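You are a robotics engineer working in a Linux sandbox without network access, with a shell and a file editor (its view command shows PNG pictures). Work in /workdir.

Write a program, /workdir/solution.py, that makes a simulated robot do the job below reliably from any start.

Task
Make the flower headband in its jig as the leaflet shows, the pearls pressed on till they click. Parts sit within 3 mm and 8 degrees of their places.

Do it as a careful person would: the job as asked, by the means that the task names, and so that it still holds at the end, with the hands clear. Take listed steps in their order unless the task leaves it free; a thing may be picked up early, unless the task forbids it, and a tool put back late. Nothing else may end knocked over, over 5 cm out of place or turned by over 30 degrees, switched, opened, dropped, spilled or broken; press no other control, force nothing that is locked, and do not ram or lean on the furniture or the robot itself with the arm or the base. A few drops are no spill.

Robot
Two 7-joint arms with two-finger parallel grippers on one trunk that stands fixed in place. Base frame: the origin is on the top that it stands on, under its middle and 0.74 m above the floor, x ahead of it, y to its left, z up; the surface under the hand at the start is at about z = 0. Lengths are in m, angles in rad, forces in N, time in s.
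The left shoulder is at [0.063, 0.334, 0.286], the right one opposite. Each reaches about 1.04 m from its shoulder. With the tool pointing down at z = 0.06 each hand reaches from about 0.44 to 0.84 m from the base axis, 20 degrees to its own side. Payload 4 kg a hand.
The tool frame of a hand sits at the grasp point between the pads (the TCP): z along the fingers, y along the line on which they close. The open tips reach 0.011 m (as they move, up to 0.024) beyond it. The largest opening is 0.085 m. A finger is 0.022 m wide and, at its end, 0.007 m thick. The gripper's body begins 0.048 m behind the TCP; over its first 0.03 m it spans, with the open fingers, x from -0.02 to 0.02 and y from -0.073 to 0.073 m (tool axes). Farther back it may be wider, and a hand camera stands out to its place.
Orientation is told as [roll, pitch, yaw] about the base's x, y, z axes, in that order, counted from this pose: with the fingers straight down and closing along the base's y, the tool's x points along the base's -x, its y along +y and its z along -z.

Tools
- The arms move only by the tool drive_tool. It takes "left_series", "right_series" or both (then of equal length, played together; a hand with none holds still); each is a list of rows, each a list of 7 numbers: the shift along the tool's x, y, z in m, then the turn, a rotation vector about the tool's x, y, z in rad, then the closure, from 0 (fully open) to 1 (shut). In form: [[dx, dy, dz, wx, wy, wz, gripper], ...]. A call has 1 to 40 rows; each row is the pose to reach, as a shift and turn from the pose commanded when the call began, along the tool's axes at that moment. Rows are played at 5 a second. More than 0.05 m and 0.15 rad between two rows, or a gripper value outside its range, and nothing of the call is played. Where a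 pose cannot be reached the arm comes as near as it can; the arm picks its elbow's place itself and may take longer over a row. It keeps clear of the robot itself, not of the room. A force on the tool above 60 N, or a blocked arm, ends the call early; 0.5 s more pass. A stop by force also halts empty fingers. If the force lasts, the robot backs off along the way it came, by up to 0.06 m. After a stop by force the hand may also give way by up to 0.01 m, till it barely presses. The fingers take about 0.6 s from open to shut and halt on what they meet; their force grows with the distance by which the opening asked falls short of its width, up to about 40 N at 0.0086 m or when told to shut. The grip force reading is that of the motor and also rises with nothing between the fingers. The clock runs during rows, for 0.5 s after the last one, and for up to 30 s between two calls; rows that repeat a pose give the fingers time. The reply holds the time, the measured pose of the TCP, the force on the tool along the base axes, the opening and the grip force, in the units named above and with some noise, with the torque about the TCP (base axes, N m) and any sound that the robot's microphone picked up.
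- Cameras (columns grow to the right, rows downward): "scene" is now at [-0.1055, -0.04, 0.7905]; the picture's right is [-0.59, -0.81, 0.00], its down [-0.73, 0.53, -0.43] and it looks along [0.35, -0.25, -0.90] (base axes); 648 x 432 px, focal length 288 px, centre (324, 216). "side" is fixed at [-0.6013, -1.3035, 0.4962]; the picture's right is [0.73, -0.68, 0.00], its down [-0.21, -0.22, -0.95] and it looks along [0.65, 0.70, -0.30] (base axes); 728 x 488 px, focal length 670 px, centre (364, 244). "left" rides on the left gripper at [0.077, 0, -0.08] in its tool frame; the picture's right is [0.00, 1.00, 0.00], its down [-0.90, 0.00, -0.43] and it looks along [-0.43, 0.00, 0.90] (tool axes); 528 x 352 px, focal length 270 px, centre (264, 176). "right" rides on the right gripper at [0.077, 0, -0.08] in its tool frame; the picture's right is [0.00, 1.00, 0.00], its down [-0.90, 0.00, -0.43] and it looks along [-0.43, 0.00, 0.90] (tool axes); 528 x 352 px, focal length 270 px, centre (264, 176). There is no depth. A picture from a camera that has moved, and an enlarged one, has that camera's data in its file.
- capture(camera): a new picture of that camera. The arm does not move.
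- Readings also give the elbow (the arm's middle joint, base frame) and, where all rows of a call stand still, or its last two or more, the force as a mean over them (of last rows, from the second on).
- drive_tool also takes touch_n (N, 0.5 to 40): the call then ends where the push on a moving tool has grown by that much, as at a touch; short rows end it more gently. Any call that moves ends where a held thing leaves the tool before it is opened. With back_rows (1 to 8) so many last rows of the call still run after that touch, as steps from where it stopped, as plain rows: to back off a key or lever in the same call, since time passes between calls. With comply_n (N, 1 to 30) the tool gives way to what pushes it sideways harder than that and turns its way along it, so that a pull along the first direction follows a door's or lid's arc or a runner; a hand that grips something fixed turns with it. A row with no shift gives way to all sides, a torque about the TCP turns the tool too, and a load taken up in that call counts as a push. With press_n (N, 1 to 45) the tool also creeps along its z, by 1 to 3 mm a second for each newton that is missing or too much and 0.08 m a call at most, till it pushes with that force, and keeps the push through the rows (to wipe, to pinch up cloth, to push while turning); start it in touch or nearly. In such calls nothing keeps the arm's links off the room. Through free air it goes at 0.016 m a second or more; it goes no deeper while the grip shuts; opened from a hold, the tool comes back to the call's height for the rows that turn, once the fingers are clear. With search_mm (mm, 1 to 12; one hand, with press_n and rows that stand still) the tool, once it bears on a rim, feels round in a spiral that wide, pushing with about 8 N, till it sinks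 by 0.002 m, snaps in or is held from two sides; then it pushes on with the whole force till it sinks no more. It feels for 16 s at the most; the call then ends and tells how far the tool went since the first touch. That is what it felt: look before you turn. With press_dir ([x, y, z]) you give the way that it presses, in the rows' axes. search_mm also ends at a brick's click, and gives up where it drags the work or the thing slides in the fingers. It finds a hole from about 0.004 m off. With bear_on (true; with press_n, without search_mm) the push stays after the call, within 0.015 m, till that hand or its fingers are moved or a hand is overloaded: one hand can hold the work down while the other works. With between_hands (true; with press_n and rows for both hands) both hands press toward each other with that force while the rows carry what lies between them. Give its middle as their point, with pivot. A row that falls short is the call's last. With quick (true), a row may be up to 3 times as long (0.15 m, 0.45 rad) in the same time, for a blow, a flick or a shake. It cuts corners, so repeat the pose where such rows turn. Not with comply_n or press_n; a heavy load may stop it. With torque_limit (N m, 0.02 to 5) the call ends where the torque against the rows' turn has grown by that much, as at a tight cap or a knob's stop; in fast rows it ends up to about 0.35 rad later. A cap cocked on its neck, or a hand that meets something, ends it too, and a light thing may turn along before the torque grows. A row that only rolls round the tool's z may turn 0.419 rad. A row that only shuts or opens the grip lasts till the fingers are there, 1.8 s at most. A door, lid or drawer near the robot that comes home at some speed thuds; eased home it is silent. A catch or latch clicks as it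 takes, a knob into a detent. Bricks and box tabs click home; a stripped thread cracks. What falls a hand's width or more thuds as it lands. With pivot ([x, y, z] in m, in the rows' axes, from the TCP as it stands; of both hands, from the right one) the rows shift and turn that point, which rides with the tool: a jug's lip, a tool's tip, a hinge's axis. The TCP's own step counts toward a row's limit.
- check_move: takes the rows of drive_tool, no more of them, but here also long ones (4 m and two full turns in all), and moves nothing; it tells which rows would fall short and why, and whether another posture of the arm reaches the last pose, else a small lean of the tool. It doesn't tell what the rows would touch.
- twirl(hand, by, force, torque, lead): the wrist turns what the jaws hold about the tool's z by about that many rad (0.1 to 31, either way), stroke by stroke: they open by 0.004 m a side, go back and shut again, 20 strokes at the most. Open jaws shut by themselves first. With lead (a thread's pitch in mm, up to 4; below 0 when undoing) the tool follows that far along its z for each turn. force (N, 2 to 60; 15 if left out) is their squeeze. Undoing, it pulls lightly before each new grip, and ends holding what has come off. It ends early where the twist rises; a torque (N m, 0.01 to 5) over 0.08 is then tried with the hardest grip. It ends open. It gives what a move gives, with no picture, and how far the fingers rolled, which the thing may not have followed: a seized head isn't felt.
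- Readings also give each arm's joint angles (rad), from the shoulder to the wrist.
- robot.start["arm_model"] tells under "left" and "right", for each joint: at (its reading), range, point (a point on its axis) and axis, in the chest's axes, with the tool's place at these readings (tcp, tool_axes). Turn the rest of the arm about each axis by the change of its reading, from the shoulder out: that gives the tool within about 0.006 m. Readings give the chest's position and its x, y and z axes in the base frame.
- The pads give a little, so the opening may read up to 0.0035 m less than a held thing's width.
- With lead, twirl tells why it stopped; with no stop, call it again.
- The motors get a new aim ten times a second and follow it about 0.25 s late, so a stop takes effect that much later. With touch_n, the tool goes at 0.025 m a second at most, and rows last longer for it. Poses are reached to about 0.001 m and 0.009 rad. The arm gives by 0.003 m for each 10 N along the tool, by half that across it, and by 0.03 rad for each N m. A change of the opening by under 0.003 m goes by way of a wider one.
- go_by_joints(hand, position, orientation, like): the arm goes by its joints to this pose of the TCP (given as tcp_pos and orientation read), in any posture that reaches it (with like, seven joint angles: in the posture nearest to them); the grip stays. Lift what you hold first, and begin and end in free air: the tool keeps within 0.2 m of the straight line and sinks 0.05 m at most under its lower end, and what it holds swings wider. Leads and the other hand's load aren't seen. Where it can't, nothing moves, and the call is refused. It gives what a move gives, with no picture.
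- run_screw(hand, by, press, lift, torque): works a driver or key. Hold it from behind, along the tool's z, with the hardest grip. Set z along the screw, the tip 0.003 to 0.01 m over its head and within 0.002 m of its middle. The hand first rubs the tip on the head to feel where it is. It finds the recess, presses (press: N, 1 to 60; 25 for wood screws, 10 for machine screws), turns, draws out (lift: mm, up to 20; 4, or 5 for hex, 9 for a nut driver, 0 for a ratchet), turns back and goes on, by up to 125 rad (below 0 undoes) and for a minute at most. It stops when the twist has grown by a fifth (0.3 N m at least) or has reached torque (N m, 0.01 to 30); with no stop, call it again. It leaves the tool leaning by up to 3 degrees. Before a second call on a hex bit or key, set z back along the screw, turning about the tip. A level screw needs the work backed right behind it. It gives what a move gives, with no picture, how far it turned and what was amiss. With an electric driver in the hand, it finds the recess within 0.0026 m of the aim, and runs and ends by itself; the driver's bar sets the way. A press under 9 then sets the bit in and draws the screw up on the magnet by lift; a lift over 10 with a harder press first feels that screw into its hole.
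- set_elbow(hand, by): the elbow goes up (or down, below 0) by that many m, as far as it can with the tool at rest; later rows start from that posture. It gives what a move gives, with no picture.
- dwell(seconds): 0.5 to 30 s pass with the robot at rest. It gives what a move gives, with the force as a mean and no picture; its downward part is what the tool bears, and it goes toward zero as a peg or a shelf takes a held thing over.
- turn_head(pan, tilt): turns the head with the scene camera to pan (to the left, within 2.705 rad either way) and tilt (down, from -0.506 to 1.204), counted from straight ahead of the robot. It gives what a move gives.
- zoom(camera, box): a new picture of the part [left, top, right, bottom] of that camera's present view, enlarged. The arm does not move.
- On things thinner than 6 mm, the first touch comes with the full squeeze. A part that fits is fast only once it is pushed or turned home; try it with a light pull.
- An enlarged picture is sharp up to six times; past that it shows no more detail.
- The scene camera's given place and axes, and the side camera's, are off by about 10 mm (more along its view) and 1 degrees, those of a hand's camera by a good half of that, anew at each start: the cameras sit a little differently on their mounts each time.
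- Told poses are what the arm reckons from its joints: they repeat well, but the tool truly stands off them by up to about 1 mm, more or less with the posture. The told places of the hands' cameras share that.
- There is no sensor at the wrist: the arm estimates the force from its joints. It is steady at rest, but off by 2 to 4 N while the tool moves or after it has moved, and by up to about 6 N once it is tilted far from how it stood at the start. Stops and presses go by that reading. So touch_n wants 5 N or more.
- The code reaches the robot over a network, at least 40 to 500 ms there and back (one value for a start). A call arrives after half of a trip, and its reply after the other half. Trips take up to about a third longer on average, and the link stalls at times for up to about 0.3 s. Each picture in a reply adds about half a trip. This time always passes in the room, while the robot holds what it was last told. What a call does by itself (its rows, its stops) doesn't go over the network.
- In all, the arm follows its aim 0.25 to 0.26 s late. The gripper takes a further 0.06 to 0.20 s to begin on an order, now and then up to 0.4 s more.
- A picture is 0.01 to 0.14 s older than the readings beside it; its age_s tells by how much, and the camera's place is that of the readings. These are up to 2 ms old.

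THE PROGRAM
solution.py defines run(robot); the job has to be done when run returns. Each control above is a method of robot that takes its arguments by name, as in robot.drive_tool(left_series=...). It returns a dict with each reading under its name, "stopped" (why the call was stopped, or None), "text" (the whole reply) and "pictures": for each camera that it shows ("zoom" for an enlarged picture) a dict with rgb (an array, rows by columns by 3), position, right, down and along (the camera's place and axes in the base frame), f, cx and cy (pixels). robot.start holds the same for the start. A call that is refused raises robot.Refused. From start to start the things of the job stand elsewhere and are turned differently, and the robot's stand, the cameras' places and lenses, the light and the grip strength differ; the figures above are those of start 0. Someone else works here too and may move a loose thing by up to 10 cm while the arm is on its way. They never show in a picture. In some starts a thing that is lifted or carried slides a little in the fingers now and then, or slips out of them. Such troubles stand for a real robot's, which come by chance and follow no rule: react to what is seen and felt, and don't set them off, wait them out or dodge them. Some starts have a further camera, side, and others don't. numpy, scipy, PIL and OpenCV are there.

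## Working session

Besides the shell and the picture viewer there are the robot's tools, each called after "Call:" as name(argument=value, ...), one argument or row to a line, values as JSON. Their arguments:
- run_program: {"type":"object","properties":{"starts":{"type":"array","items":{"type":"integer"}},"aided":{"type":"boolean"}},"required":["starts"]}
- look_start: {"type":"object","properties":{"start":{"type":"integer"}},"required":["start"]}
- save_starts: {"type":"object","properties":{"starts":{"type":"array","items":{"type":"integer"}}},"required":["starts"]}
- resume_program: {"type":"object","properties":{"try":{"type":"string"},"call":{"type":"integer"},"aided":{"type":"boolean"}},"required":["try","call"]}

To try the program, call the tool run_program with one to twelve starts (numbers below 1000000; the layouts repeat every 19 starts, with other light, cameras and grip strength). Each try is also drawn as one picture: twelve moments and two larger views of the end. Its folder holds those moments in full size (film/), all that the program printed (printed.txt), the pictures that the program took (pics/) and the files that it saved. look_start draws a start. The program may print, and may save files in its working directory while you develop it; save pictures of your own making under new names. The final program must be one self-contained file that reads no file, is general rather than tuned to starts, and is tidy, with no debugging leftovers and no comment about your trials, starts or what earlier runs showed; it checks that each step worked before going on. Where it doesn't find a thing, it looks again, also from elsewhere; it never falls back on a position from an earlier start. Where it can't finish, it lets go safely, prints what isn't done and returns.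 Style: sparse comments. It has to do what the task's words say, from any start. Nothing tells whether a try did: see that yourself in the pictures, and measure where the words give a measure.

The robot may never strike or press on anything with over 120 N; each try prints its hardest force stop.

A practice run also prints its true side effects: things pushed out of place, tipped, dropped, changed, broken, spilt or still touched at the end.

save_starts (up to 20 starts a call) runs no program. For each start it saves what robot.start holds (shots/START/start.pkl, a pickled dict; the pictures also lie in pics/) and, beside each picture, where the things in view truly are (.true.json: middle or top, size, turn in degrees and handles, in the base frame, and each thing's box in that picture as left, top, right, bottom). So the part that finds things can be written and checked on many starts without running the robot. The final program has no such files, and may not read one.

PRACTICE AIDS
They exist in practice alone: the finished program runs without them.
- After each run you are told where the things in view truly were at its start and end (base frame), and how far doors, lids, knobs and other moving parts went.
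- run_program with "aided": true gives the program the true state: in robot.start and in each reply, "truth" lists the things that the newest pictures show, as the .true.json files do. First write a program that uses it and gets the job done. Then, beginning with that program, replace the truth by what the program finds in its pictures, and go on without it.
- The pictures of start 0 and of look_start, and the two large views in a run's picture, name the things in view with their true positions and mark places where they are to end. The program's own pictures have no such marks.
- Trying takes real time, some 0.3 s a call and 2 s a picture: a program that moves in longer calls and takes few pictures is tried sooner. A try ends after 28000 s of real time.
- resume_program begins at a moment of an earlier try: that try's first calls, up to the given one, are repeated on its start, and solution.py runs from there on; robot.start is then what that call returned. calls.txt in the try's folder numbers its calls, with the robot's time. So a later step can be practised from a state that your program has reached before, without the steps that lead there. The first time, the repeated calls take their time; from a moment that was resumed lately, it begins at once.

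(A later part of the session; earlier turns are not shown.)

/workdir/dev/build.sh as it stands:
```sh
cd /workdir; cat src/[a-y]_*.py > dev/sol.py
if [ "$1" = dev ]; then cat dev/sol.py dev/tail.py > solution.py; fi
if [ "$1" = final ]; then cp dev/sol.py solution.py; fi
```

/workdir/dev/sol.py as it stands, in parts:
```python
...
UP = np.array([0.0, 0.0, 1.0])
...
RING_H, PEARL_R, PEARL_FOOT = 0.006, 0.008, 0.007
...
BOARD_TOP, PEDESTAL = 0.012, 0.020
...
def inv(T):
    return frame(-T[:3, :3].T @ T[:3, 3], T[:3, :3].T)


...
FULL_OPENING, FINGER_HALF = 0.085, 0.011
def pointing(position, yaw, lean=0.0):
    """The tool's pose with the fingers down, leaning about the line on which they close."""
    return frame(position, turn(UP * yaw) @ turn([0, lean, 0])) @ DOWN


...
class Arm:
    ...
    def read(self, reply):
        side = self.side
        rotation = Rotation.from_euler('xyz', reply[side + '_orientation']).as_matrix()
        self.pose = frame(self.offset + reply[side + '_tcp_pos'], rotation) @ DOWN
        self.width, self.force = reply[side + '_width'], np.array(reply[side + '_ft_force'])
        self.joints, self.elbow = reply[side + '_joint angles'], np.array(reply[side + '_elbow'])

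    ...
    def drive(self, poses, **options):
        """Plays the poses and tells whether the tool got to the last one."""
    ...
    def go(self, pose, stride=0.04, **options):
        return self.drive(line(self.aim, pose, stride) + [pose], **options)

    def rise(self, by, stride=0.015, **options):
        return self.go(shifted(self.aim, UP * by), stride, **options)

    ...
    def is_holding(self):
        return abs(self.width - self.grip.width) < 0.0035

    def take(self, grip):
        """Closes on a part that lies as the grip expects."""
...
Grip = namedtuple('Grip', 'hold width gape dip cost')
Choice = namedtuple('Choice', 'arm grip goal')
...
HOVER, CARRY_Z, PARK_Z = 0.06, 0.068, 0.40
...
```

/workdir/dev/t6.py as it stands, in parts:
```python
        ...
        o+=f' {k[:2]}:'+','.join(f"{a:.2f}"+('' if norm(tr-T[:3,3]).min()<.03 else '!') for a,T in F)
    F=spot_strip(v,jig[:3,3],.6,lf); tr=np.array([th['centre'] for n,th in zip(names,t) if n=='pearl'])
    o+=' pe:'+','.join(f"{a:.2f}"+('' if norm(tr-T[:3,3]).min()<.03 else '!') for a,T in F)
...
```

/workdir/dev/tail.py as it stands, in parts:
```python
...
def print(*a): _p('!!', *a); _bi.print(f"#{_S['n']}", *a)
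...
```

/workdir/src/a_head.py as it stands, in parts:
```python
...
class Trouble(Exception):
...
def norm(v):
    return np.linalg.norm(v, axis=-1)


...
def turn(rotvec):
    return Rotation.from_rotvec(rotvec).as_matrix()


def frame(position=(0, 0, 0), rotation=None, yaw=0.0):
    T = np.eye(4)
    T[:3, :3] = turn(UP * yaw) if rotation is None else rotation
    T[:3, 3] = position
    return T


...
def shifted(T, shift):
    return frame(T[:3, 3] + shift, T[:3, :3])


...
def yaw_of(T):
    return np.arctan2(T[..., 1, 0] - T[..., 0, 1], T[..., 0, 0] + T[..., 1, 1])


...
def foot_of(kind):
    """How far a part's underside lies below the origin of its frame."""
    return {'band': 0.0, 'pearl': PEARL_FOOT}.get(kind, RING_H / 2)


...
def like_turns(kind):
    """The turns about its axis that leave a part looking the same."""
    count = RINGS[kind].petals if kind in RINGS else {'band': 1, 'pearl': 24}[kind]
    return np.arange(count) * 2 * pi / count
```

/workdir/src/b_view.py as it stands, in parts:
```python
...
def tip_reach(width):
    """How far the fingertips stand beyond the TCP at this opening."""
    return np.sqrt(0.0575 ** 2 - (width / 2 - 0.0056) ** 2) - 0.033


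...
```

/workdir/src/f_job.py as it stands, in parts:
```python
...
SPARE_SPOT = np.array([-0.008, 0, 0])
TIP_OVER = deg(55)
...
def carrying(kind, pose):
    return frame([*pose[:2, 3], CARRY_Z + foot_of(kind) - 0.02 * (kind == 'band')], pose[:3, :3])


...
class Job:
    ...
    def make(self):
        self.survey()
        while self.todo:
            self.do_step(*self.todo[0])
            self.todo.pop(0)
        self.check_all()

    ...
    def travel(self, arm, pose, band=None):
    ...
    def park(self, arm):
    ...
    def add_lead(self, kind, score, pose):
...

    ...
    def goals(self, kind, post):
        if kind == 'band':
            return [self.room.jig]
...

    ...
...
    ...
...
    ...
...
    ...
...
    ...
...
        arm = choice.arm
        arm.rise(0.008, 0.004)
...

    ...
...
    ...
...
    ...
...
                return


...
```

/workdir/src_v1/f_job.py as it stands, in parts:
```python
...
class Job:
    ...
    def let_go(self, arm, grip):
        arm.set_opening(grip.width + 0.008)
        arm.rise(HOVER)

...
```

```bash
        self.leads[kind] = [lead for lead in self.leads[kind] if all(lead is not other for other in near)]
        return near

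    def add_lead(self, kind, score, pose):
        best = max([(score, pose)] + self.drop_leads(kind, pose), key=lambda lead: lead[0])
        self.leads[kind] = sorted(self.leads[kind] + [best], key=lambda lead: -lead[0])

    def wider_looks(self):
        if self.busy is not None:
            self.park(self.busy)
        self.scene_view()
        for view, centre in self.scene_tiles():
            self.note(view, centre, 0.25)
        yield
        self.dismissed = []
        for y, x in itertools.product((0, -0.2, 0.2, -0.4, 0.4), (-0.12, 0.08)):
            centre = apply(self.room.jig, [x, y, 0])
            for arm in sorted(self.able_arms(), key=lambda arm: abs(norm((centre - arm.shoulder)[:2]) - 0.42)):
                if self.go_see(arm, centre, 0.3, sight=(0, -0.15)):
                    self.note(arm.look(), centre, 0.22)
                    break
            yield

    def locate(self, kind, post):
        """Follows the leads, and looks ever more widely, till a hand's camera has measured such a part."""
        for _ in itertools.chain([None], self.wider_looks()):
            for _ in range(6):
                pose = self.inspect(kind, post, self.leads[kind].pop(0)[1]) if self.leads[kind] else None
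                if pose is not None:
                    return pose
        raise Trouble(f'no {kind} part was found')

    def inspect(self, kind, post, rough):
        options = self.room.choices(self.able_arms(), kind, rough, grips_for(kind, 0), self.goals(kind, post), [], self.busy)
        for arm in dict.fromkeys([choice.arm for _, choice in options[:1]] + self.able_arms()):
            if self.go_see(arm, rough[:3, 3], 0.3 if kind == 'band' else 0.21, sight=(0, -0.25)):
                break
        else:
            return None
        whole = arm.look()
        self.note(whole, rough[:3, 3], 0.16)
        near = [pose for _, pose in self.spot(kind, whole, rough[:3, 3], 0.2 if kind == 'band' else 0.14)]
        for guess in sorted(near, key=lambda pose: norm((pose - rough)[:2, 3]))[:3]:
            self.drop_leads(kind, guess)
            view = arm.look(guess[:3, 3], radius_of(kind) + 0.012)
            pose = self.measure(kind, view, guess, 0.005 if kind == 'band' else 0.003, depth=0.015)
            if kind == 'pearl' and (pose is None or not self.on_pedestal(kind, pose)):
                pose = self.study_pearl(arm, view, guess)
            if pose is not None:
                return self.squared(kind, resting(kind, pose))
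            self.dismissed.append((kind, guess[:3, 3]))
        return None

    def study_pearl(self, arm, view, guess):
        """Measures a pearl that may lie any way up, from two more sides."""
        views, centres = [], []
        for sight in (None, (0.4, -0.25), (-0.4, -0.25)):
            if sight is not None:
                if not self.go_see(arm, guess[:3, 3], 0.18, sight=sight):
                    continue
                view = arm.look(guess[:3, 3], 0.025)
            spread = [0.015] * 3 + [0] * 3
            guess = refine('pearl', [view], guess, spread, 0.007 if views else 0.003, least=0.002).pose
            fit = refine('ball', [view], guess, spread, 0, least=0.0015)
            if not views and fit.share < 0.4:
                return None
            views.append(view)
            centres.append(fit.pose[:3, 3])
        if len(views) < 2:
            return None
        pose = frame(np.mean(centres, 0), pearl_posture(views, centres))
        fits = [refine('pearl', [view], pose, spread, 0.004, shaded=True) for view in views]
        pose = refine('pearl', views, pose, spread, 0.004, shaded=True).pose
        # A bead of another size seems nearer or farther in each view than the views agree on.
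        if np.mean([fit.share for fit in fits]) < 0.7 or np.mean([norm((fit.pose - pose)[:3, 3]) for fit in fits]) > 0.007:
            return None
        return frame(pose[:3, 3]) if tilt_of(pose) < deg(30) else pose

    def measure(self, kind, view, pose, reach, also_covered=(), **options):
        covered = [(centre, radius + 0.001) for centre, radius in self.discs() if centre[2] > pose[2, 3] + 0.006]
        return measure(kind, view, pose, reach, covered + list(also_covered), **options)

    # ---- what goes where

    def on_pedestal(self, kind, pose):
        return abs(pose[2, 3] - foot_of(kind) - PEDESTAL) < 0.003 and norm((pose - self.room.jig)[:2, 3]) > 0.12

    def squared(self, kind, pose):
        """Rings are held in line with the way they lay on their board: turns the frame to that petal."""
        if kind not in RINGS:
            return pose
        if self.board_yaw is None:
            self.board_yaw = yaw_of(pose)
        turns = like_turns(kind)
        return pose @ frame(yaw=turns[np.argmin(abs(wrap(yaw_of(pose) + turns - self.board_yaw, FLATS)))])

    def goals(self, kind, post):
        if kind == 'band':
            return [self.room.jig]
        layer = sum(part.post == post for part in self.made)
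        seat = post_foot(post) + UP * (BAND_H + RING_H * layer + foot_of(kind))
        return [self.room.jig @ frame(seat, yaw=PETAL_YAW + a) for a in like_turns(kind)]

    def discs(self):
        return [(apply(self.room.jig, place[:3, 3]) + UP * foot_of(kind), radius_of(kind)) for kind, _, place in self.made[1:]]

    def plan(self, kind, pose, goals, grips=None):
        grips = grips or grips_for(kind, PEDESTAL - BOARD_TOP if self.on_pedestal(kind, pose) else 0)
        tried = []
        for _, (arm, grip, goal) in self.room.choices(self.able_arms(), kind, pose, grips, goals, self.discs(), self.busy):
            pick, put = pose @ grip.hold, goal @ grip.hold
            if sum(other is arm for other, _, _ in tried) >= 15 or any(
                    other is arm and norm(step_to(a, pick)) + norm(step_to(b, put)) < 0.3 for other, a, b in tried):
                continue
            tried.append((arm, pick, put))
            if self.busy not in (None, arm):
                self.park(self.busy)
            there = self.room.routes(arm, arm.aim, shifted(pick, UP * HOVER), hand_spheres(grip.gape), arm.present_twist())
            high, over = carrying(kind, pose) @ grip.hold, carrying(kind, goal) @ grip.hold
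            back = self.room.routes(arm, high, over, hand_spheres(grip.width, inv(grip.hold) if kind == 'band' else None))
            if there and back and arm.can_follow(there[0] + [pick, pick, high] + back[0] + [put, put]):
                return Choice(arm, grip, inv(self.room.jig) @ goal)
        raise Trouble('no hand can take it to its place')

    # ---- one step

    def do_step(self, kind, post):
        self.room.failed = []
        for _ in range(10):
            pose = self.locate(kind, post)
            try:
                if kind == 'pearl' and tilt_of(pose) > deg(30):
                    self.stand_up(pose)
                    continue
                arm, _, place = choice = self.plan(kind, pose, self.goals(kind, post))
                self.pick(kind, choice, pose)
                pose = arm.jig @ place
                if kind == 'band':
                    self.seat_band(arm)
                else:
                    self.thread(kind, post, arm, pose)
                if kind != 'pearl':
                    self.straighten(Placed(kind, post, place))
                self.made.append(Placed(kind, post, place))
                return
            except (Trouble, self.robot.Refused) as trouble:
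                print(f'{kind} ({post}): {trouble}; looking again')
                self.recover(kind, pose)
        raise Trouble(f'the {kind} part would not go on')

    def recover(self, kind, pose):
        """Frees the hand, and notes where to look for the part."""
        arm = self.busy
        if arm is not None and arm.held is not None:
            with suppress(Trouble):
                if arm.is_holding():
                    self.set_down(kind, arm)
            pose = arm.pose @ arm.held
            arm.let_go()
        if arm is not None and arm.aim[2, 3] < 0.1:
            arm.rise(HOVER)
        self.dismissed = []
        self.add_lead(kind, 9, frame([*pose[:2, 3], min(pose[2, 3], PEDESTAL)], yaw=yaw_of(pose)))

    def set_down(self, kind, arm):
        """Lowers what the hand holds till it rests; over the jig, in the free middle of the band."""
        part = arm.pose @ arm.held
        if kind != 'band' and norm((part - arm.jig)[:2, 3]) < 0.15:
            arm.go(carrying(kind, part) @ inv(arm.held), 0.01)
            part = frame(apply(arm.jig, SPARE_SPOT), part[:3, :3])
            arm.go(carrying(kind, part) @ inv(arm.held), 0.02)
        arm.rise(foot_of(kind) - (arm.pose @ arm.held)[2, 3], 0.003, touch_n=6)

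    def grasp(self, kind, choice, pose):
        arm, grip, _ = choice
        arm.opening = grip.gape
        if not self.travel(arm, shifted(pose @ grip.hold, UP * HOVER)):
            raise Trouble('no way to it')
        pose = self.measure(kind, arm.look(pose[:3, 3], radius_of(kind) + 0.008), pose, 0.003)
        if pose is None:
            raise Trouble('it no longer lies where it did')
        pick = pose @ grip.hold
        self.room.failed.append(pick)
        if not (arm.go(shifted(pick, UP * 0.03), 0.02) and arm.go(shifted(pick, UP * 0.018), 0.01)
                and arm.go(pick, 0.004, touch_n=8)):
            raise Trouble('the fingers met something')
        off = step_to(arm.pose, pick)
        arm.take(grip._replace(hold=grip.hold @ frame([-off[0], 0, -off[2]])))
        self.room.failed.pop()

    def pick(self, kind, choice, pose):
        self.grasp(kind, choice, pose)
        arm = choice.arm
        arm.rise(0.008, 0.004)
        arm.go(carrying(kind, arm.aim @ arm.held) @ inv(arm.held), 0.015)

    def look_in_hand(self, kind, arm, view=None):
        """Measures how the part has slid or turned in the fingers."""
        view = view or arm.look((arm.pose @ arm.held)[:3, 3], radius_of(kind) + 0.012)
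        pose = self.measure(kind, view, arm.pose @ arm.held, 0.006)
        if pose is not None:
            arm.held = inv(arm.pose) @ pose

    def seat_band(self, arm):
        if not self.travel(arm, carrying('band', arm.jig) @ inv(arm.held), band=arm.held):
            raise Trouble('no way to the jig')
        self.look_in_hand('band', arm)
        seat = arm.jig @ inv(arm.held)
        for height in (0.028, 0.018):
            arm.go(shifted(seat, UP * height), 0.01)
        arm.go(shifted(seat, UP * 0.0005), 0.002, touch_n=7)
        arm.let_go()
        arm.rise(HOVER)

    def post_shift(self, arm, post, view, hand_disc):
        """How far the post stands off its place, judged by the ring or the pad round it."""
        kind, _, place = [part for part in self.made if part.post in (post, 'jig')][-1]
        pose = self.measure(kind, view, arm.jig @ place, 0.004, [hand_disc], depth=0.002)
        if pose is None:
            raise Trouble('its post is not to be seen')
        foot = apply(inv(place), post_foot(post) + UP * place[2, 3])
        return (apply(pose, foot) - apply(arm.jig @ place, foot)) * (1, 1, 0)

    def thread(self, kind, post, arm, goal):
        over = carrying(kind, goal) @ inv(arm.held)
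        if not (self.travel(arm, shifted(over, 0.022 * heading(yaw_of(over @ DOWN)))) or self.travel(arm, over)):
            raise Trouble('no way to its post')
        lookout, foot = arm.aim, goal[2, 3] - foot_of(kind)
        tip = JIG_TOP + POSTS[post][1] - foot
        arm.heard = ''
        for feel in (False, True, True):
            view = arm.look((goal + arm.pose @ arm.held)[:3, 3] / 2, 0.042)
            self.look_in_hand(kind, arm, view)
            shift = self.post_shift(arm, post, view, ((arm.pose @ arm.held)[:3, 3], radius_of(kind) + 0.002))
            seat = shifted(goal, shift) @ inv(arm.held)
            fingertips = apply(seat, [(side * FINGER_HALF, 0, tip_reach(arm.width)) for side in (1, -1)])
            low = max(foot - fingertips[:, 2].min() + 0.001, 0.001)
            if low > tip - 0.001:
                raise Trouble('it has slid too far up the fingers')
            for height in (0.013, 0.008, 0.003):
                arm.go(shifted(seat, UP * (tip + height)), 0.015)
            arm.go(shifted(seat, UP * low), 0.0015, touch_n=10)
            threaded = seat[2, 3] + max(tip - 0.0025, low + 0.0008)
            if feel and arm.pose[2, 3] > threaded:
                arm.drive([arm.aim] * 2, press_n=8, search_mm=4)
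                arm.rise(0.002)
                threaded += 0.001
            if arm.pose[2, 3] < threaded:
                break
            arm.go(shifted(seat, UP * (tip + 0.013)), 0.005)
            arm.go(lookout, 0.015)
        else:
            raise Trouble('it would not go onto its post')
        # The band has play in the jig: the part on the post draws it back to its place.
        arm.go(shifted(arm.aim, -shift), 0.001)
        if kind == 'pearl':
            self.click(arm, goal)
        arm.let_go()
        arm.rise(HOVER)

    def click(self, arm, goal):
        for _ in range(3):
            if 'snap' not in arm.heard:
                arm.rise(goal[2, 3] - 0.005 - (arm.aim @ arm.held)[2, 3], 0.0015, touch_n=14)
            if 'snap' in arm.heard:
                return
            arm.let_go()
            arm.go(shifted(goal, UP * 0.001) @ arm.grip.hold, 0.002)
            arm.take(arm.grip)
        arm.let_go()
        raise Trouble('it did not click')

    def stand_up(self, pose):
        """Lays a fallen pearl in the middle of the band, tipping it toward upright on the way."""
        lying = frame(pose[:3, 3], yaw=np.arctan2(pose[1, 2], pose[0, 2]))
        spots = [self.room.jig @ frame(SPARE_SPOT + UP * PEARL_R, yaw=a) for a in like_turns('pearl')]
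        # The pearl sits in the corner of the fingertips that goes down as the tool leans.
        hold = pointing(np.zeros(3), 0) @ frame([0.0045 - FINGER_HALF, 0, 0.0045 - tip_reach(2 * PEARL_R)])
        corner = Grip(hold, 2 * PEARL_R, 2 * PEARL_R + 0.012, -0.003, 0)
        choice = None
        if all(norm((T - pose)[:2, 3]) > 0.02 for T in self.room.failed):
            with suppress(Trouble):
                choice = self.plan('pearl', lying, [spot @ frame(rotation=turn([0, -TIP_OVER, 0])) for spot in spots], [corner])
        arm, grip, place = choice or self.plan('pearl', lying, spots)
        self.pick('pearl', Choice(arm, grip._replace(hold=inv(pose) @ lying @ grip.hold), place), pose)
        goal = arm.jig @ place
        if not self.travel(arm, carrying('pearl', goal) @ grip.hold):
            raise Trouble('no way to the jig')
        arm.go(shifted(goal, UP * 0.012) @ grip.hold, 0.015)
        arm.go(shifted(goal, UP * -0.001) @ grip.hold, 0.002, touch_n=6)
        self.recover_pearl(arm, goal)

    def recover_pearl(self, arm, goal):
        arm.let_go()
        arm.rise(HOVER)
        self.add_lead('pearl', 9, frame(goal[:3, 3]))

    # ---- checking

    def straighten(self, part):
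        """Measures a part in its place, and slides or turns it true if need be; tells whether it had to."""
        kind, _, place = part
        for attempt in range(5):
            arm = self.busy
            if kind == 'band':
                self.go_see(arm, apply(arm.jig, [0.02, 0, 0]), 0.21, sight=(0, -0.25))
            goal = arm.jig @ place
            pose = self.measure(kind, arm.look(apply(goal, [0.01 * (kind == 'band'), 0, 0]), radius_of(kind) + 0.008), goal, 0.004)
            if pose is None or norm((pose - goal)[:3, 3]) > 0.008:
                raise Trouble(f'the {kind} part is not in its place')
            pose = min((pose @ frame(yaw=a) for a in like_turns(kind)), key=lambda T: abs(yaw_of(inv(goal) @ T)))
            if sits_right(kind, inv(goal) @ pose):
                return attempt > 0
            arm, _, _ = choice = self.plan(kind, pose, [self.room.jig @ place])
            self.grasp(kind, choice, pose)
            if kind != 'band':
                self.look_in_hand(kind, arm)
            arm.go(shifted(arm.jig @ place, UP * 0.0003) @ inv(arm.held), 0.001, touch_n=12)
            arm.let_go()
            arm.rise(HOVER)
        raise Trouble(f'the {kind} part would not sit true')

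    def check_all(self):
        for _ in range(3):
            if not any(self.straighten(part) for part in self.made):
                return


def run(robot):
    job = Job(robot)
    try:
        job.make()
    except (Trouble, robot.Refused) as trouble:
        left = ', '.join(f'{kind} ({post})' for kind, post in job.todo) or 'the last check'
        print(f'Stopped: {trouble}. Not done: {left}')
    if job.busy is not None:
        job.park(job.busy)
E
sh dev/build.sh; python3 -c "import sys; sys.path.insert(0,'dev'); import sol"; cat dev/t9.py | head -40
```

```text
from dbg import *
import json,time
class R: pass
lay=pickle.load(open('dev/lay.pkl','rb'))
names=['band','green','pink','white','purple','yellow','blue','yellow','pearl','pearl','pearl']
for i in range(19):
    r=R(); r.start=s=pickle.load(open(f'shots/{i}/start.pkl','rb')); p=s['pictures']['scene']
    t=json.load(open(f'shots/{i}/pics/000_scene.true.json'))['things']
    v=View(p,grey_of(p['rgb'])); jig=spot_jig(v,[.3,0],.8)[0][1]; sc,lf=spot_leaflet(v,jig)
    arms=[Arm(r,h) for h in ('left','right')]; room=Room(arms); room.jig,room.leaflet=jig,lf; room.pan=s['head pan, tilt'][0]
    o=f'{i}'; t0=time.time()
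    posts={'green':['middle'],'pink':['middle'],'white':['middle'],'purple':['left'],'blue':['right'],'yellow':['left','right'],'pearl':list(POSTS)}
    for k,th in zip(names,t):
        worst=None
        if k=='band':
            y=deg(th['yaw']+90); pose=frame(np.array([*th['centre'][:2],0])-.022*heading(y),yaw=y); G=[[jig]]
        else:
            pose=frame(th['centre'],yaw=deg(th['yaw'])); n=RINGS[k].petals if k in RINGS else 24
            G=[[jig@frame(post_foot(po)+UP*.02,yaw=PETAL_YAW+2*pi*j/n) for j in range(n)] for po in posts[k]]
        res=[]
        for goals in G:
            c=room.choices(arms,k,pose,grips_for(k,.008),goals,[],None)
            res.append((c[0][0],c[0][1].arm.side[0],np.degrees(tilt_of(c[0][1].grip.hold@DOWN))) if c else (99,'-',0))
        w=max(res); o+=f' {k[:2]}:{w[0]:.1f}{w[1]}{w[2]:.0f}'
    print(o,f'{time.time()-t0:.1f}s',[round(float(np.degrees(a.present_twist()))) for a in arms],[(a.offset*1000).round(1).tolist() for a in arms])
```

```bash
cd /workdir && cat > dev/ed.py <<'E'
def sub(f,a,b):
    f='src/'+f; s=open(f).read(); assert s.count(a)==1,(f,a,s.count(a)); open(f,'w').write(s.replace(a,b))
def between(f,a,b,new):
    f='src/'+f; s=open(f).read(); i=s.index(a); j=s.index(b,i) if b else len(s); open(f,'w').write(s[:i]+new+s[j:])
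E
PYTHONPATH=dev python3 - <<'E'
from ed import *
F='f_job.py'
sub(F,"if centre[2] > pose[2, 3] + 0.006]","if centre[2] > pose[2, 3] + foot_of(kind) + 0.003]")
sub(F,"""                arm.drive([arm.aim] * 2, press_n=8, search_mm=4)
                arm.rise(0.002)
                threaded += 0.001
""","""                arm.drive([arm.aim] * 2, press_n=8, search_mm=4)
""")
sub(F,"        arm.go(shifted(arm.aim, -shift), 0.001)\n","        arm.go(shifted(arm.aim, UP * max(seat[2, 3] + low - arm.aim[2, 3], 0) - shift), 0.001)\n")
between(F,"    def click(self","    # ---- checking",'''    def click(self, arm, goal):
        """Presses the pearl home, taking a fresh grip if the fingers were in the way."""
        for _ in range(3):
            if 'snap' not in arm.heard:
                arm.rise((goal - arm.aim @ arm.held)[2, 3] - 0.005, 0.0015, touch_n=14)
            if 'snap' in arm.heard:
                arm.rise((goal - arm.aim @ arm.held)[2, 3])
                return
            arm.let_go()
            arm.go(shifted(goal, UP * 0.001) @ arm.grip.hold, 0.002)
            arm.take(arm.grip)
        arm.let_go()
        raise Trouble('it did not click')

    def stand_up(self, pose):
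        """Lays a fallen pearl in the middle of the band, tipping it toward upright on the way."""
        lying = frame(pose[:3, 3], yaw=np.arctan2(-pose[1, 2], -pose[0, 2]))
        spots = [self.room.jig @ frame(SPARE_SPOT + UP * PEARL_R, yaw=a) for a in like_turns('pearl')]
        # The pearl sits in the corner of the fingertips that goes down as the tool leans.
        hold = pointing(np.zeros(3), 0) @ frame([FINGER_HALF - 0.0045, 0, 0.0045 - tip_reach(2 * PEARL_R)])
        corner = Grip(hold, 2 * PEARL_R, 2 * PEARL_R + 0.012, -0.003, 0)
        choice = None
        if all(norm((T - pose)[:2, 3]) > 0.02 for T in self.room.failed):
            with suppress(Trouble):
                choice = self.plan('pearl', lying, [spot @ frame(rotation=turn([0, TIP_OVER, 0])) for spot in spots], [corner])
        arm, grip, place = choice or self.plan('pearl', lying, spots)
        self.pick('pearl', arm, grip._replace(hold=inv(pose) @ lying @ grip.hold), pose)
        goal = arm.jig @ place
        if not self.travel(arm, carrying('pearl', goal) @ grip.hold):
            raise Trouble('no way to the jig')
        arm.go(shifted(goal, UP * 0.012) @ grip.hold, 0.015)
        arm.go(shifted(goal, UP * -0.001) @ grip.hold, 0.002, touch_n=6)
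        arm.let_go()
        arm.rise(HOVER)
        self.add_lead('pearl', 9, frame(goal[:3, 3]))

''')
sub(F,"""                arm, _, place = choice = self.plan(kind, pose, self.goals(kind, post))
                self.pick(kind, choice, pose)""","""                arm, grip, place = self.plan(kind, pose, self.goals(kind, post))
                self.pick(kind, arm, grip, pose)""")
sub(F,"return Choice(arm, grip, inv(self.room.jig) @ goal)","return arm, grip, inv(self.room.jig) @ goal")
sub(F,"""    def grasp(self, kind, choice, pose):
        arm, grip, _ = choice
""","""    def grasp(self, kind, arm, grip, pose):
""")
sub(F,"""    def pick(self, kind, choice, pose):
        self.grasp(kind, choice, pose)
        arm = choice.arm
""","""    def pick(self, kind, arm, grip, pose):
        self.grasp(kind, arm, grip, pose)
""")
sub(F,"""            arm, _, _ = choice = self.plan(kind, pose, [self.room.jig @ place])
            self.grasp(kind, choice, pose)""","""            arm, grip, _ = self.plan(kind, pose, [self.room.jig @ place])
            self.grasp(kind, arm, grip, pose)""")
between(F,"    def recover(self","    def set_down",'''    def recover(self, kind, pose):
        """Frees the hand, notes where to look for the part, and looks over what is already made."""
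        left = self.free_hand(kind)
        pose = pose if left is None else left
        self.dismissed = []
        self.add_lead(kind, 9, frame([*pose[:2, 3], min(pose[2, 3], PEDESTAL)], yaw=yaw_of(pose)))
        if self.busy is not None and norm((pose - self.room.jig)[:2, 3]) < 0.15:
            with suppress(Trouble):
                self.check_all()

    def free_hand(self, kind):
        """Sets down what the hand holds and draws back; tells where it had the part last."""
        arm, left = self.busy, None
        if arm is not None and arm.held is not None:
            with suppress(Trouble):
                if arm.is_holding():
                    self.set_down(kind, arm)
            left = arm.pose @ arm.held
            arm.let_go()
        if arm is not None and arm.aim[2, 3] < 0.1:
            arm.rise(HOVER)
        return left

''')
between(F,"    def check_all(self)",None,'''    def check_all(self):
        try:
            for _ in range(3):
                if not any(self.straighten(part) for part in self.made):
                    return
        finally:
            if self.busy is not None and self.busy.held is not None:
                self.busy.let_go()
                self.busy.rise(HOVER)


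def run(robot):
    job = Job(robot)
    try:
        job.make()
    except (Trouble, robot.Refused) as trouble:
        left = ', '.join(f'{kind} ({post})' for kind, post in job.todo) or 'the last check'
        print(f'Stopped: {trouble}. Not done: {left}')
    with suppress(Trouble, robot.Refused):
        if job.busy is not None:
            job.park(job.busy)
''')
E
sh dev/build.sh; export OMP_NUM_THREADS=1
sed -i "s/F=spot_strip(v,jig\[:3,3\],.6,lf)/F=[f for f in spot_pearls(v,jig[:3,3],.6,PEDESTAL,lf) if f[0]>3]/" dev/t6.py; python3 dev/t6.py | cut -c1-200
```

```text
0 jig 1 0.94 [ 0.257 -0.488] 4 leaf 1.00 [ 0.2  -0.06] -12 band 0.90/1 gr: pi: pu: bl: wh: ye: pe:3.41,3.41,3.36 3.3s
1 jig 1 1.35 [ 0.268 -0.071] 4 leaf 1.00 [ 0.18 -0.04] -0 band 0.98/1 gr:0.40 pi:0.51 pu:0.57 bl:0.52 wh:0.35 ye:0.22,0.09! pe:3.74,3.66,3.62 2.9s
2 jig 1 0.91 [ 0.257 -0.484] 2 leaf 0.85 [ 0.19 -0.13] 6 band 0.76/0 gr: pi:0.32 pu: bl:0.22 wh: ye: pe:3.28,3.28,3.23 2.4s
3 jig 1 1.18 [ 0.277 -0.074] 2 leaf 1.00 [0.24 0.05] 8 band 0.83/-0 gr:0.25 pi:0.32 pu:0.36 bl:0.24 wh: ye: pe:3.39,3.38,3.36 2.3s
4 jig 1 1.15 [0.284 0.023] 4 leaf 1.00 [0.22 0.03] -7 band 0.99/-1 gr:0.31 pi:0.48 pu:0.59 bl:0.52 wh: ye: pe:3.60,3.52,3.52 3.0s
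5 jig 1 1.15 [0.212 0.062] 2 leaf 0.98 [ 0.23 -0.01] -0 band 0.97/0 gr:0.53 pi:0.41 pu:0.53 bl:0.48 wh: ye:0.31,0.27,0.09!,0.08! pe:3.48,3.37,3.36 3.1s
6 jig 1 1.25 [ 0.238 -0.167] 44 leaf 0.92 [0.22 0.12] -7 band 0.87/-1 gr:0.45 pi:0.28! pu:0.50 bl:0.54 wh: ye: pe:4.00,3.99,3.96 2.5s
7 jig 1 1.12 [0.241 0.007] 2 leaf 0.89 [ 0.2  -0.04] 10 band 0.92/-1 gr:0.52! pi:0.29! pu:0.53! bl:0.44! wh: ye:0.29! pe:3.50!,3.49!,3.44! 3.1s
8 jig 1 1.21 [ 0.278 -0.373] 4 leaf 1.00 [ 0.17 -0.11] 1 band 0.61/3 gr: pi: pu: bl:0.33 wh: ye: pe:3.58,3.56,3.51 1.9s
9 jig 1 1.32 [ 0.29 -0.08] 4 leaf 1.00 [ 0.21 -0.07] -14 band 0.89/0 gr:0.47 pi:0.26 pu:0.49 bl:0.37 wh:0.33 ye: pe:3.69,3.64,3.58 1.7s
10 jig 1 1.21 [ 0.296 -0.169] 4 leaf 1.00 [ 0.23 -0.06] -9 band 0.83/-2 gr:0.50 pi: pu:0.56 bl:0.44 wh:0.24 ye:0.23,0.21 pe:3.76!,3.76!,3.68! 2.8s
11 jig 1 1.15 [0.286 0.11 ] 4 leaf 1.00 [ 0.18 -0.07] -1 band 0.80/2 gr:0.33 pi:0.46 pu:0.56 bl:0.47 wh: ye:0.29,0.24,0.08!,0.08! pe:3.50,3.38,3.26 2.8s
12 jig 1 1.36 [ 0.265 -0.373] 2 leaf 0.99 [ 0.2  -0.03] -11 band 0.92/0 gr: pi: pu: bl:0.30 wh: ye: pe:3.63,3.62,3.58 3.2s
13 jig 1 1.17 [0.259 0.115] 2 leaf 1.00 [ 0.13 -0.09] -8 band 0.95/2 gr:0.59 pi:0.47 pu:0.59 bl:0.52 wh: ye:0.29,0.08!,0.08! pe:3.40,3.38,3.24 1.9s
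14 jig 1 1.27 [ 0.268 -0.272] 4 leaf 1.00 [ 0.22 -0.04] -4 band 0.64/3 gr: pi: pu: bl:0.38 wh: ye: pe:3.58,3.52,3.50 3.4s
15 jig 1 1.26 [ 0.29  -0.395] 0 leaf 1.00 [ 0.22 -0.08] 3 band 0.81/2 gr: pi: pu: bl:0.39 wh: ye: pe:3.81!,3.71!,3.57! 3.1s
16 jig 1 1.38 [ 0.275 -0.398] -2 leaf 1.00 [ 0.24 -0.13] 5 band 0.86/-3 gr:0.46 pi: pu:0.49 bl:0.46 wh: ye: pe:3.72!,3.66!,3.60! 3.2s
17 jig 1 1.29 [ 0.266 -0.073] 2 leaf 0.99 [0.21 0.  ] 3 band 0.91/1 gr:0.37 pi:0.33 pu:0.51 bl:0.47 wh:0.35 ye:0.08! pe:3.67,3.61,3.61 3.6s
18 jig 1 1.08 [ 0.265 -0.064] 2 leaf 1.00 [0.21 0.06] 6 band 0.85/1 gr:0.31 pi:0.28 pu:0.45 bl:0.34 wh: ye: pe:3.51,3.49,3.45 3.4s
19 jig 1 1.13 [ 0.284 -0.476] 2 leaf 0.97 [ 0.2  -0.04] -11 band 0.91/1 gr: pi:0.26 pu: bl:0.39 wh: ye: pe:3.69,3.62,3.57,3.26! 2.8s
20 jig 1 1.34 [ 0.265 -0.088] 4 leaf 1.00 [ 0.17 -0.04] 1 band 0.84/1 gr:0.50 pi:0.33 pu:0.51 bl:0.44 wh:0.27 ye: pe:3.69,3.60!,3.57 3.0s
21 jig 1 0.94 [ 0.29  -0.476] 2 leaf 0.97 [ 0.19 -0.12] 4 band 0.85/2 gr: pi:0.32 pu: bl:0.31 wh: ye: pe:3.43!,3.39!,3.34 2.8s
22 jig 1 1.29 [ 0.283 -0.077] -2 leaf 1.00 [0.22 0.07] 13 band 0.99/2 gr:0.33 pi:0.34,0.08! pu:0.51 bl:0.44 wh: ye: pe:3.73,3.63,3.56 3.2s
23 jig 1 1.10 [0.263 0.029] 2 leaf 0.99 [0.22 0.03] -3 band 0.96/-1 gr:0.36 pi:0.44 pu:0.58 bl:0.51 wh:0.33 ye:0.37,0.36,0.08! pe:3.71,3.67,3.49 2.8s
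24 jig 1 0.93 [0.212 0.067] 0 leaf 0.98 [ 0.22 -0.01] 5 band 0.85/-2 gr:0.49 pi: pu:0.42 bl:0.17 wh: ye:0.24 pe:3.42,3.41,3.39 3.3s
25 jig 1 1.30 [ 0.23  -0.134] 44 leaf 1.00 [0.22 0.13] -8 band 0.90/-1 gr:0.44 pi:0.25 pu:0.52 bl:0.41 wh:0.25 ye:0.28,0.09! pe:3.89,3.89,3.86 3.1s
26 jig 1 1.04 [0.254 0.046] 2 leaf 1.00 [ 0.2  -0.03] 7 band 0.96/1 gr:0.38 pi: pu:0.46 bl:0.40 wh: ye: pe:3.42,3.42,3.25! 3.4s
27 jig 1 1.36 [ 0.26  -0.361] 4 leaf 0.97 [ 0.17 -0.11] -1 band 0.82/1 gr: pi:0.15! pu: bl:0.37 wh:0.27 ye: pe:3.75,3.68,3.67 3.3s
28 jig 1 1.26 [ 0.278 -0.097] 4 leaf 1.00 [ 0.2  -0.07] -15 band 0.84/-2 gr:0.36 pi:0.27 pu:0.58 bl:0.50 wh: ye:0.08,0.08 pe:3.63,3.62,3.59 3.3s
29 jig 1 1.22 [ 0.281 -0.178] -2 leaf 1.00 [ 0.23 -0.04] -5 band 0.93/-2 gr:0.40 pi:0.26,0.21! pu:0.51 bl:0.37 wh: ye:0.28,0.27 pe:3.60,3.60,3.58 2.0s
30 jig 1 1.27 [0.271 0.128] -4 leaf 1.00 [ 0.19 -0.04] 5 band 0.86/0 gr:0.34 pi:0.51 pu:0.58 bl:0.53 wh:0.26 ye:0.26,0.25,0.08!,0.08! pe:3.53,3.48,3.48 2.5s
31 jig 1 1.21 [ 0.265 -0.388] 0 leaf 1.00 [ 0.2  -0.02] -10 band 0.73/-2 gr: pi: pu: bl:0.25 wh: ye: pe:3.65,3.61,3.60 3.3s
32 jig 1 1.25 [0.29  0.133] -2 leaf 1.00 [ 0.15 -0.07] -3 band 0.97/2 gr:0.32 pi:0.52 pu:0.59 bl:0.51 wh:0.40 ye:0.33,0.24,0.08! pe:3.61!,3.50!,3.43! 3.3s
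33 jig 1 1.21 [ 0.263 -0.265] 2 leaf 1.00 [ 0.22 -0.03] 0 band 0.95/1 gr: pi: pu: bl:0.50 wh:0.34 ye: pe:3.66,3.65,3.63 3.1s
34 jig 1 1.24 [ 0.274 -0.376] 2 leaf 1.00 [ 0.23 -0.09] 2 band 0.69/0 gr: pi: pu: bl:0.21 wh: ye: pe:3.55,3.54,3.53 2.8s
35 jig 1 1.29 [ 0.271 -0.362] 4 leaf 0.77 [ 0.24 -0.14] 1 band 0.89/-3 gr:0.41 pi: pu:0.46 bl:0.38 wh:0.24 ye: pe:3.54,3.50,3.50 3.4s
36 jig 1 1.27 [ 0.269 -0.082] 2 leaf 1.00 [ 0.21 -0.  ] 3 band 0.87/-3 gr:0.39 pi: pu:0.59 bl:0.51 wh:0.35 ye:0.24 pe:3.74,3.65,3.62 3.3s
37 jig 1 1.42 [ 0.268 -0.077] 0 leaf 1.00 [0.2  0.06] 13 band 0.84/3 gr:0.37 pi: pu:0.39 bl:0.26 wh: ye: pe:3.58,3.57,3.53 3.5s
```

```bash
cd /workdir && ls && ls src dev && wc -l src/* dev/tail.py && cat dev/build.sh && cat dev/tail.py
```

```text
dev
pics
runs
shots
solution.py
src
src_v1
start0
dev:
__pycache__
a.png
b.png
b1.py
b2.py
b3.py
b4.py
b5.py
bench.pkl
bench_make.py
build.sh
bv.py
cal003.npy
dbg.py
ed.py
exp1.py
fitmodel.py
geo.py
lay.pkl
lay.py
lg.sh
lib0.py
mech.py
mont.py
scenes0.png
scenes12.png
scenes18.png
scenes6.png
sol.py
t1.py
t10.py
t11.py
t12.py
t13.py
t2.py
t3.py
t4.py
t5.py
t6.py
t7.py
t8.py
t9.py
tail.py

src:
a_head.py
b_view.py
c_fit.py
d_arm.py
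e_plan.py
f_job.py
  124 src/a_head.py
  283 src/b_view.py
  192 src/c_fit.py
  148 src/d_arm.py
  165 src/e_plan.py
  531 src/f_job.py
   85 dev/tail.py
 1528 total
cd /workdir; cat src/[a-y]_*.py > dev/sol.py
if [ "$1" = dev ]; then cat dev/sol.py dev/tail.py > solution.py; fi
if [ "$1" = final ]; then cp dev/sol.py solution.py; fi


# ======== development logging only
import pickle as _pk, time as _tm, traceback as _tb, sys as _sys, builtins as _bi
np.set_printoptions(precision=2, suppress=True, linewidth=220)
_LOG = []; _S = {'tag': '', 'truth': [], 't': 0, 'n': 0}; _OUT = open('log.txt', 'w', buffering=1)
def _p(*a): _bi.print(*a, file=_OUT)
def print(*a): _p('!!', *a); _bi.print(f"#{_S['n']}", *a)
_NAMES = {'band': 'headband', 'green': 'leaf ring', 'pink': 'large petal ring', 'white': 'small petal ring', 'yellow': 'small petal ring', 'blue': 'medium petal ring', 'purple': 'medium petal ring', 'pearl': 'snap pearl'}
def _near(kind, p):
    c = [t for t in _S['truth'] if t['name'] == _NAMES.get(kind)]
    if not c: return None, None
    t = min(c, key=lambda t: norm(np.array(t['centre']) - p)); q = np.array(t['centre'])
    if kind == 'band': q = q - 0.022 * heading(deg(t['yaw'] + 90)) - [0, 0, .019]
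    return t, q
def _truth(kind, p):
    t, q = _near(kind, p)
    return f" | truth d={(p - q) * 1000} yaw={t['yaw']} tilt={t['tilt']}" if t else ''
class _Spy:
    def __init__(s, r): s._r = r; s.start = r.start; s.Refused = r.Refused; s.n = 0
    def __getattr__(s, name):
        def call(**kw):
            try: r = getattr(s._r, name)(**kw)
            except s.Refused as e: _p(f'  refused {name}: {e}'); raise
            s.n += 1; _S['n'] = s.n
            _S['truth'] = r.get('truth', _S['truth']); _S['t'] = r.get('time_s', _S['t'])
            who = _sys._getframe(2).f_code.co_name
            if name == 'drive_tool':
                h = 'left' if 'left_series' in kw else 'right'; opts = {k: v for k, v in kw.items() if 'series' not in k}
                odd = [l for l in r['text'].split('\n') if ' out of reach' in l or 'heard' in l or 'short' in l or 'search' in l or 'felt' in l]
                _p(f"  #{s.n} t={r['time_s']} {h[0]} n={len(kw[h + '_series'])} p={np.array(r[h + '_tcp_pos']) * 1000} w={r[h + '_width'] * 1000:.1f} F={r[h + '_ft_force']} q={np.array(r[h + '_joint angles'])} el={np.array(r[h + '_elbow'])} {opts or ''} {r['stopped'] or ''} {odd or ''}")
                if 'search_mm' in kw: _p(r['text'])
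            elif name == 'check_move':
                if 'every row is in' not in r['text']: _p(f"  #{s.n} check: {r['text'][:300]}")
            elif name in ('zoom', 'capture'):
                p = r['pictures']['zoom' if name == 'zoom' else kw['camera']]
                _LOG.append((f"{_S['tag']} {who}", kw['camera'], {**p, 'rgb': cv2.imencode('.png', p['rgb'])[1]}, {'call': s.n, 'truth': _S['truth']})); _p(f"  #{s.n} pic {len(_LOG) - 1} {kw['camera']} {who}")
            else: _p(f"  #{s.n} {name} {kw} {r['stopped']}")
            return r
        return call
_refine = refine; _FITS = []
def refine(kind, views, pose, spread, *a, **k):
    before = [v.pose.copy() for v in views]
    f = _refine(kind, views, pose, spread, *a, **k); ab = k.get('about', pose); d = step_to(ab, f.pose @ inv(pose) @ ab)
    _FITS.append(dict(kind=kind, who=_sys._getframe(1).f_code.co_name, views=[(next((i for i, l in list(enumerate(_LOG))[::-1] if np.allclose(l[2]['position'], v.told[:3, 3]) and l[2]['f'] == v.f), None), b, v.hand) for v, b in zip(views, before)], pose=pose, spread=spread, a=a, k=k, out=tuple(f)))
    _p(f"    fit{len(_FITS) - 1} {_sys._getframe(1).f_code.co_name} {kind} x{len(views)} p={f.pose[:3, 3] * 1000} yaw={np.degrees(yaw_of(f.pose)):.1f} d={d[:3] * 1000} {np.degrees(d[3:])} share={f.share:.2f}/{f.count}", f.fix * 1000 if len(f.fix) else '', _truth(kind, f.pose[:3, 3]))
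    return f
def _wrap(cls, name, before=None, after=None):
    fn = getattr(cls, name)
    def w(self, *a, **k):
        if before: before(self, *a, **k)
        r = fn(self, *a, **k)
        if after: after(self, r, *a, **k)
        return r
    setattr(cls, name, w)
def _step(job, kind, post):
    _S['tag'] = kind; _p(f"== {kind} {post} t={_S['t']} call={job.robot.n} leads", [(round(float(s), 2), *(p[:2, 3] * 1000).round().astype(int).tolist()) for s, p in job.leads[kind]])
_wrap(Job, 'do_step', _step)
_wrap(Job, 'plan', after=lambda job, c, kind, post, pose: _p(f"  plan {c.arm.side} lean={np.degrees(tilt_of(c.grip.hold @ DOWN)):.0f} hold={c.grip.hold[:3, 3] * 1000} w={c.grip.width} twist={np.degrees(c.arm.twist(pose @ c.grip.hold)):.0f}->{np.degrees(c.arm.twist(c.goal @ c.grip.hold)):.0f}"))
_wrap(Arm, 'go', after=lambda arm, r, pose, *a, **k: _p(f"      err={(arm.pose[:3, 3] - pose[:3, 3]) * 1000} {np.degrees(step_to(pose, arm.pose)[3:])}"))
def _score(job):
    jig = job.room.jig; out = []; level = {p: 0 for p in POSTS}
    for kind, post in [('band', None)] + STEPS:
        goal = jig[:3, 3] if kind == 'band' else apply(jig, post_foot(post) + UP * (BAND_H + RING_H * level[post] + foot_of(kind)))
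        if post: level[post] += 1
        t, q = _near(kind, goal)
        if not t: out.append(f'{kind}:?'); continue
        dy = 0 if kind == 'pearl' else np.degrees(wrap(deg(t['yaw']) - yaw_of(jig) + pi / 2, 2 * pi / (RINGS[kind].petals if post else 1)))
        out.append(f"{kind[:3]} {norm((q - goal)[:2]) * 1000:.1f}/{(q - goal)[2] * 1000:.0f}/{dy:.0f}/{t['tilt']}")
    return '; '.join(out)
_run = run
def run(robot):
    t0 = _tm.time(); c0 = _tm.process_time(); jobs = []
    _wrap(Job, 'make', lambda job: jobs.append(job))
    spy = _Spy(robot)
    try:
        _run(spy)
        if 'truth' in robot.start:
            spy.capture(camera='scene'); print('SCORE', _score(jobs[0]))
    except BaseException:
        _p(_tb.format_exc()); raise
    finally:
        j = jobs[0]
        _pk.dump(dict(log=_LOG, fits=_FITS, grey={**{a.side: a.grey for a in j.arms}, 'scene': j.scene_grey}, fix={a.side: a.fix for a in j.arms}, jig=j.room.jig, leaflet=j.room.leaflet), open('log.pkl', 'wb'))
        print(f'END todo={len(j.todo)} real={_tm.time() - t0:.0f}s cpu={_tm.process_time() - c0:.0f}s')
```

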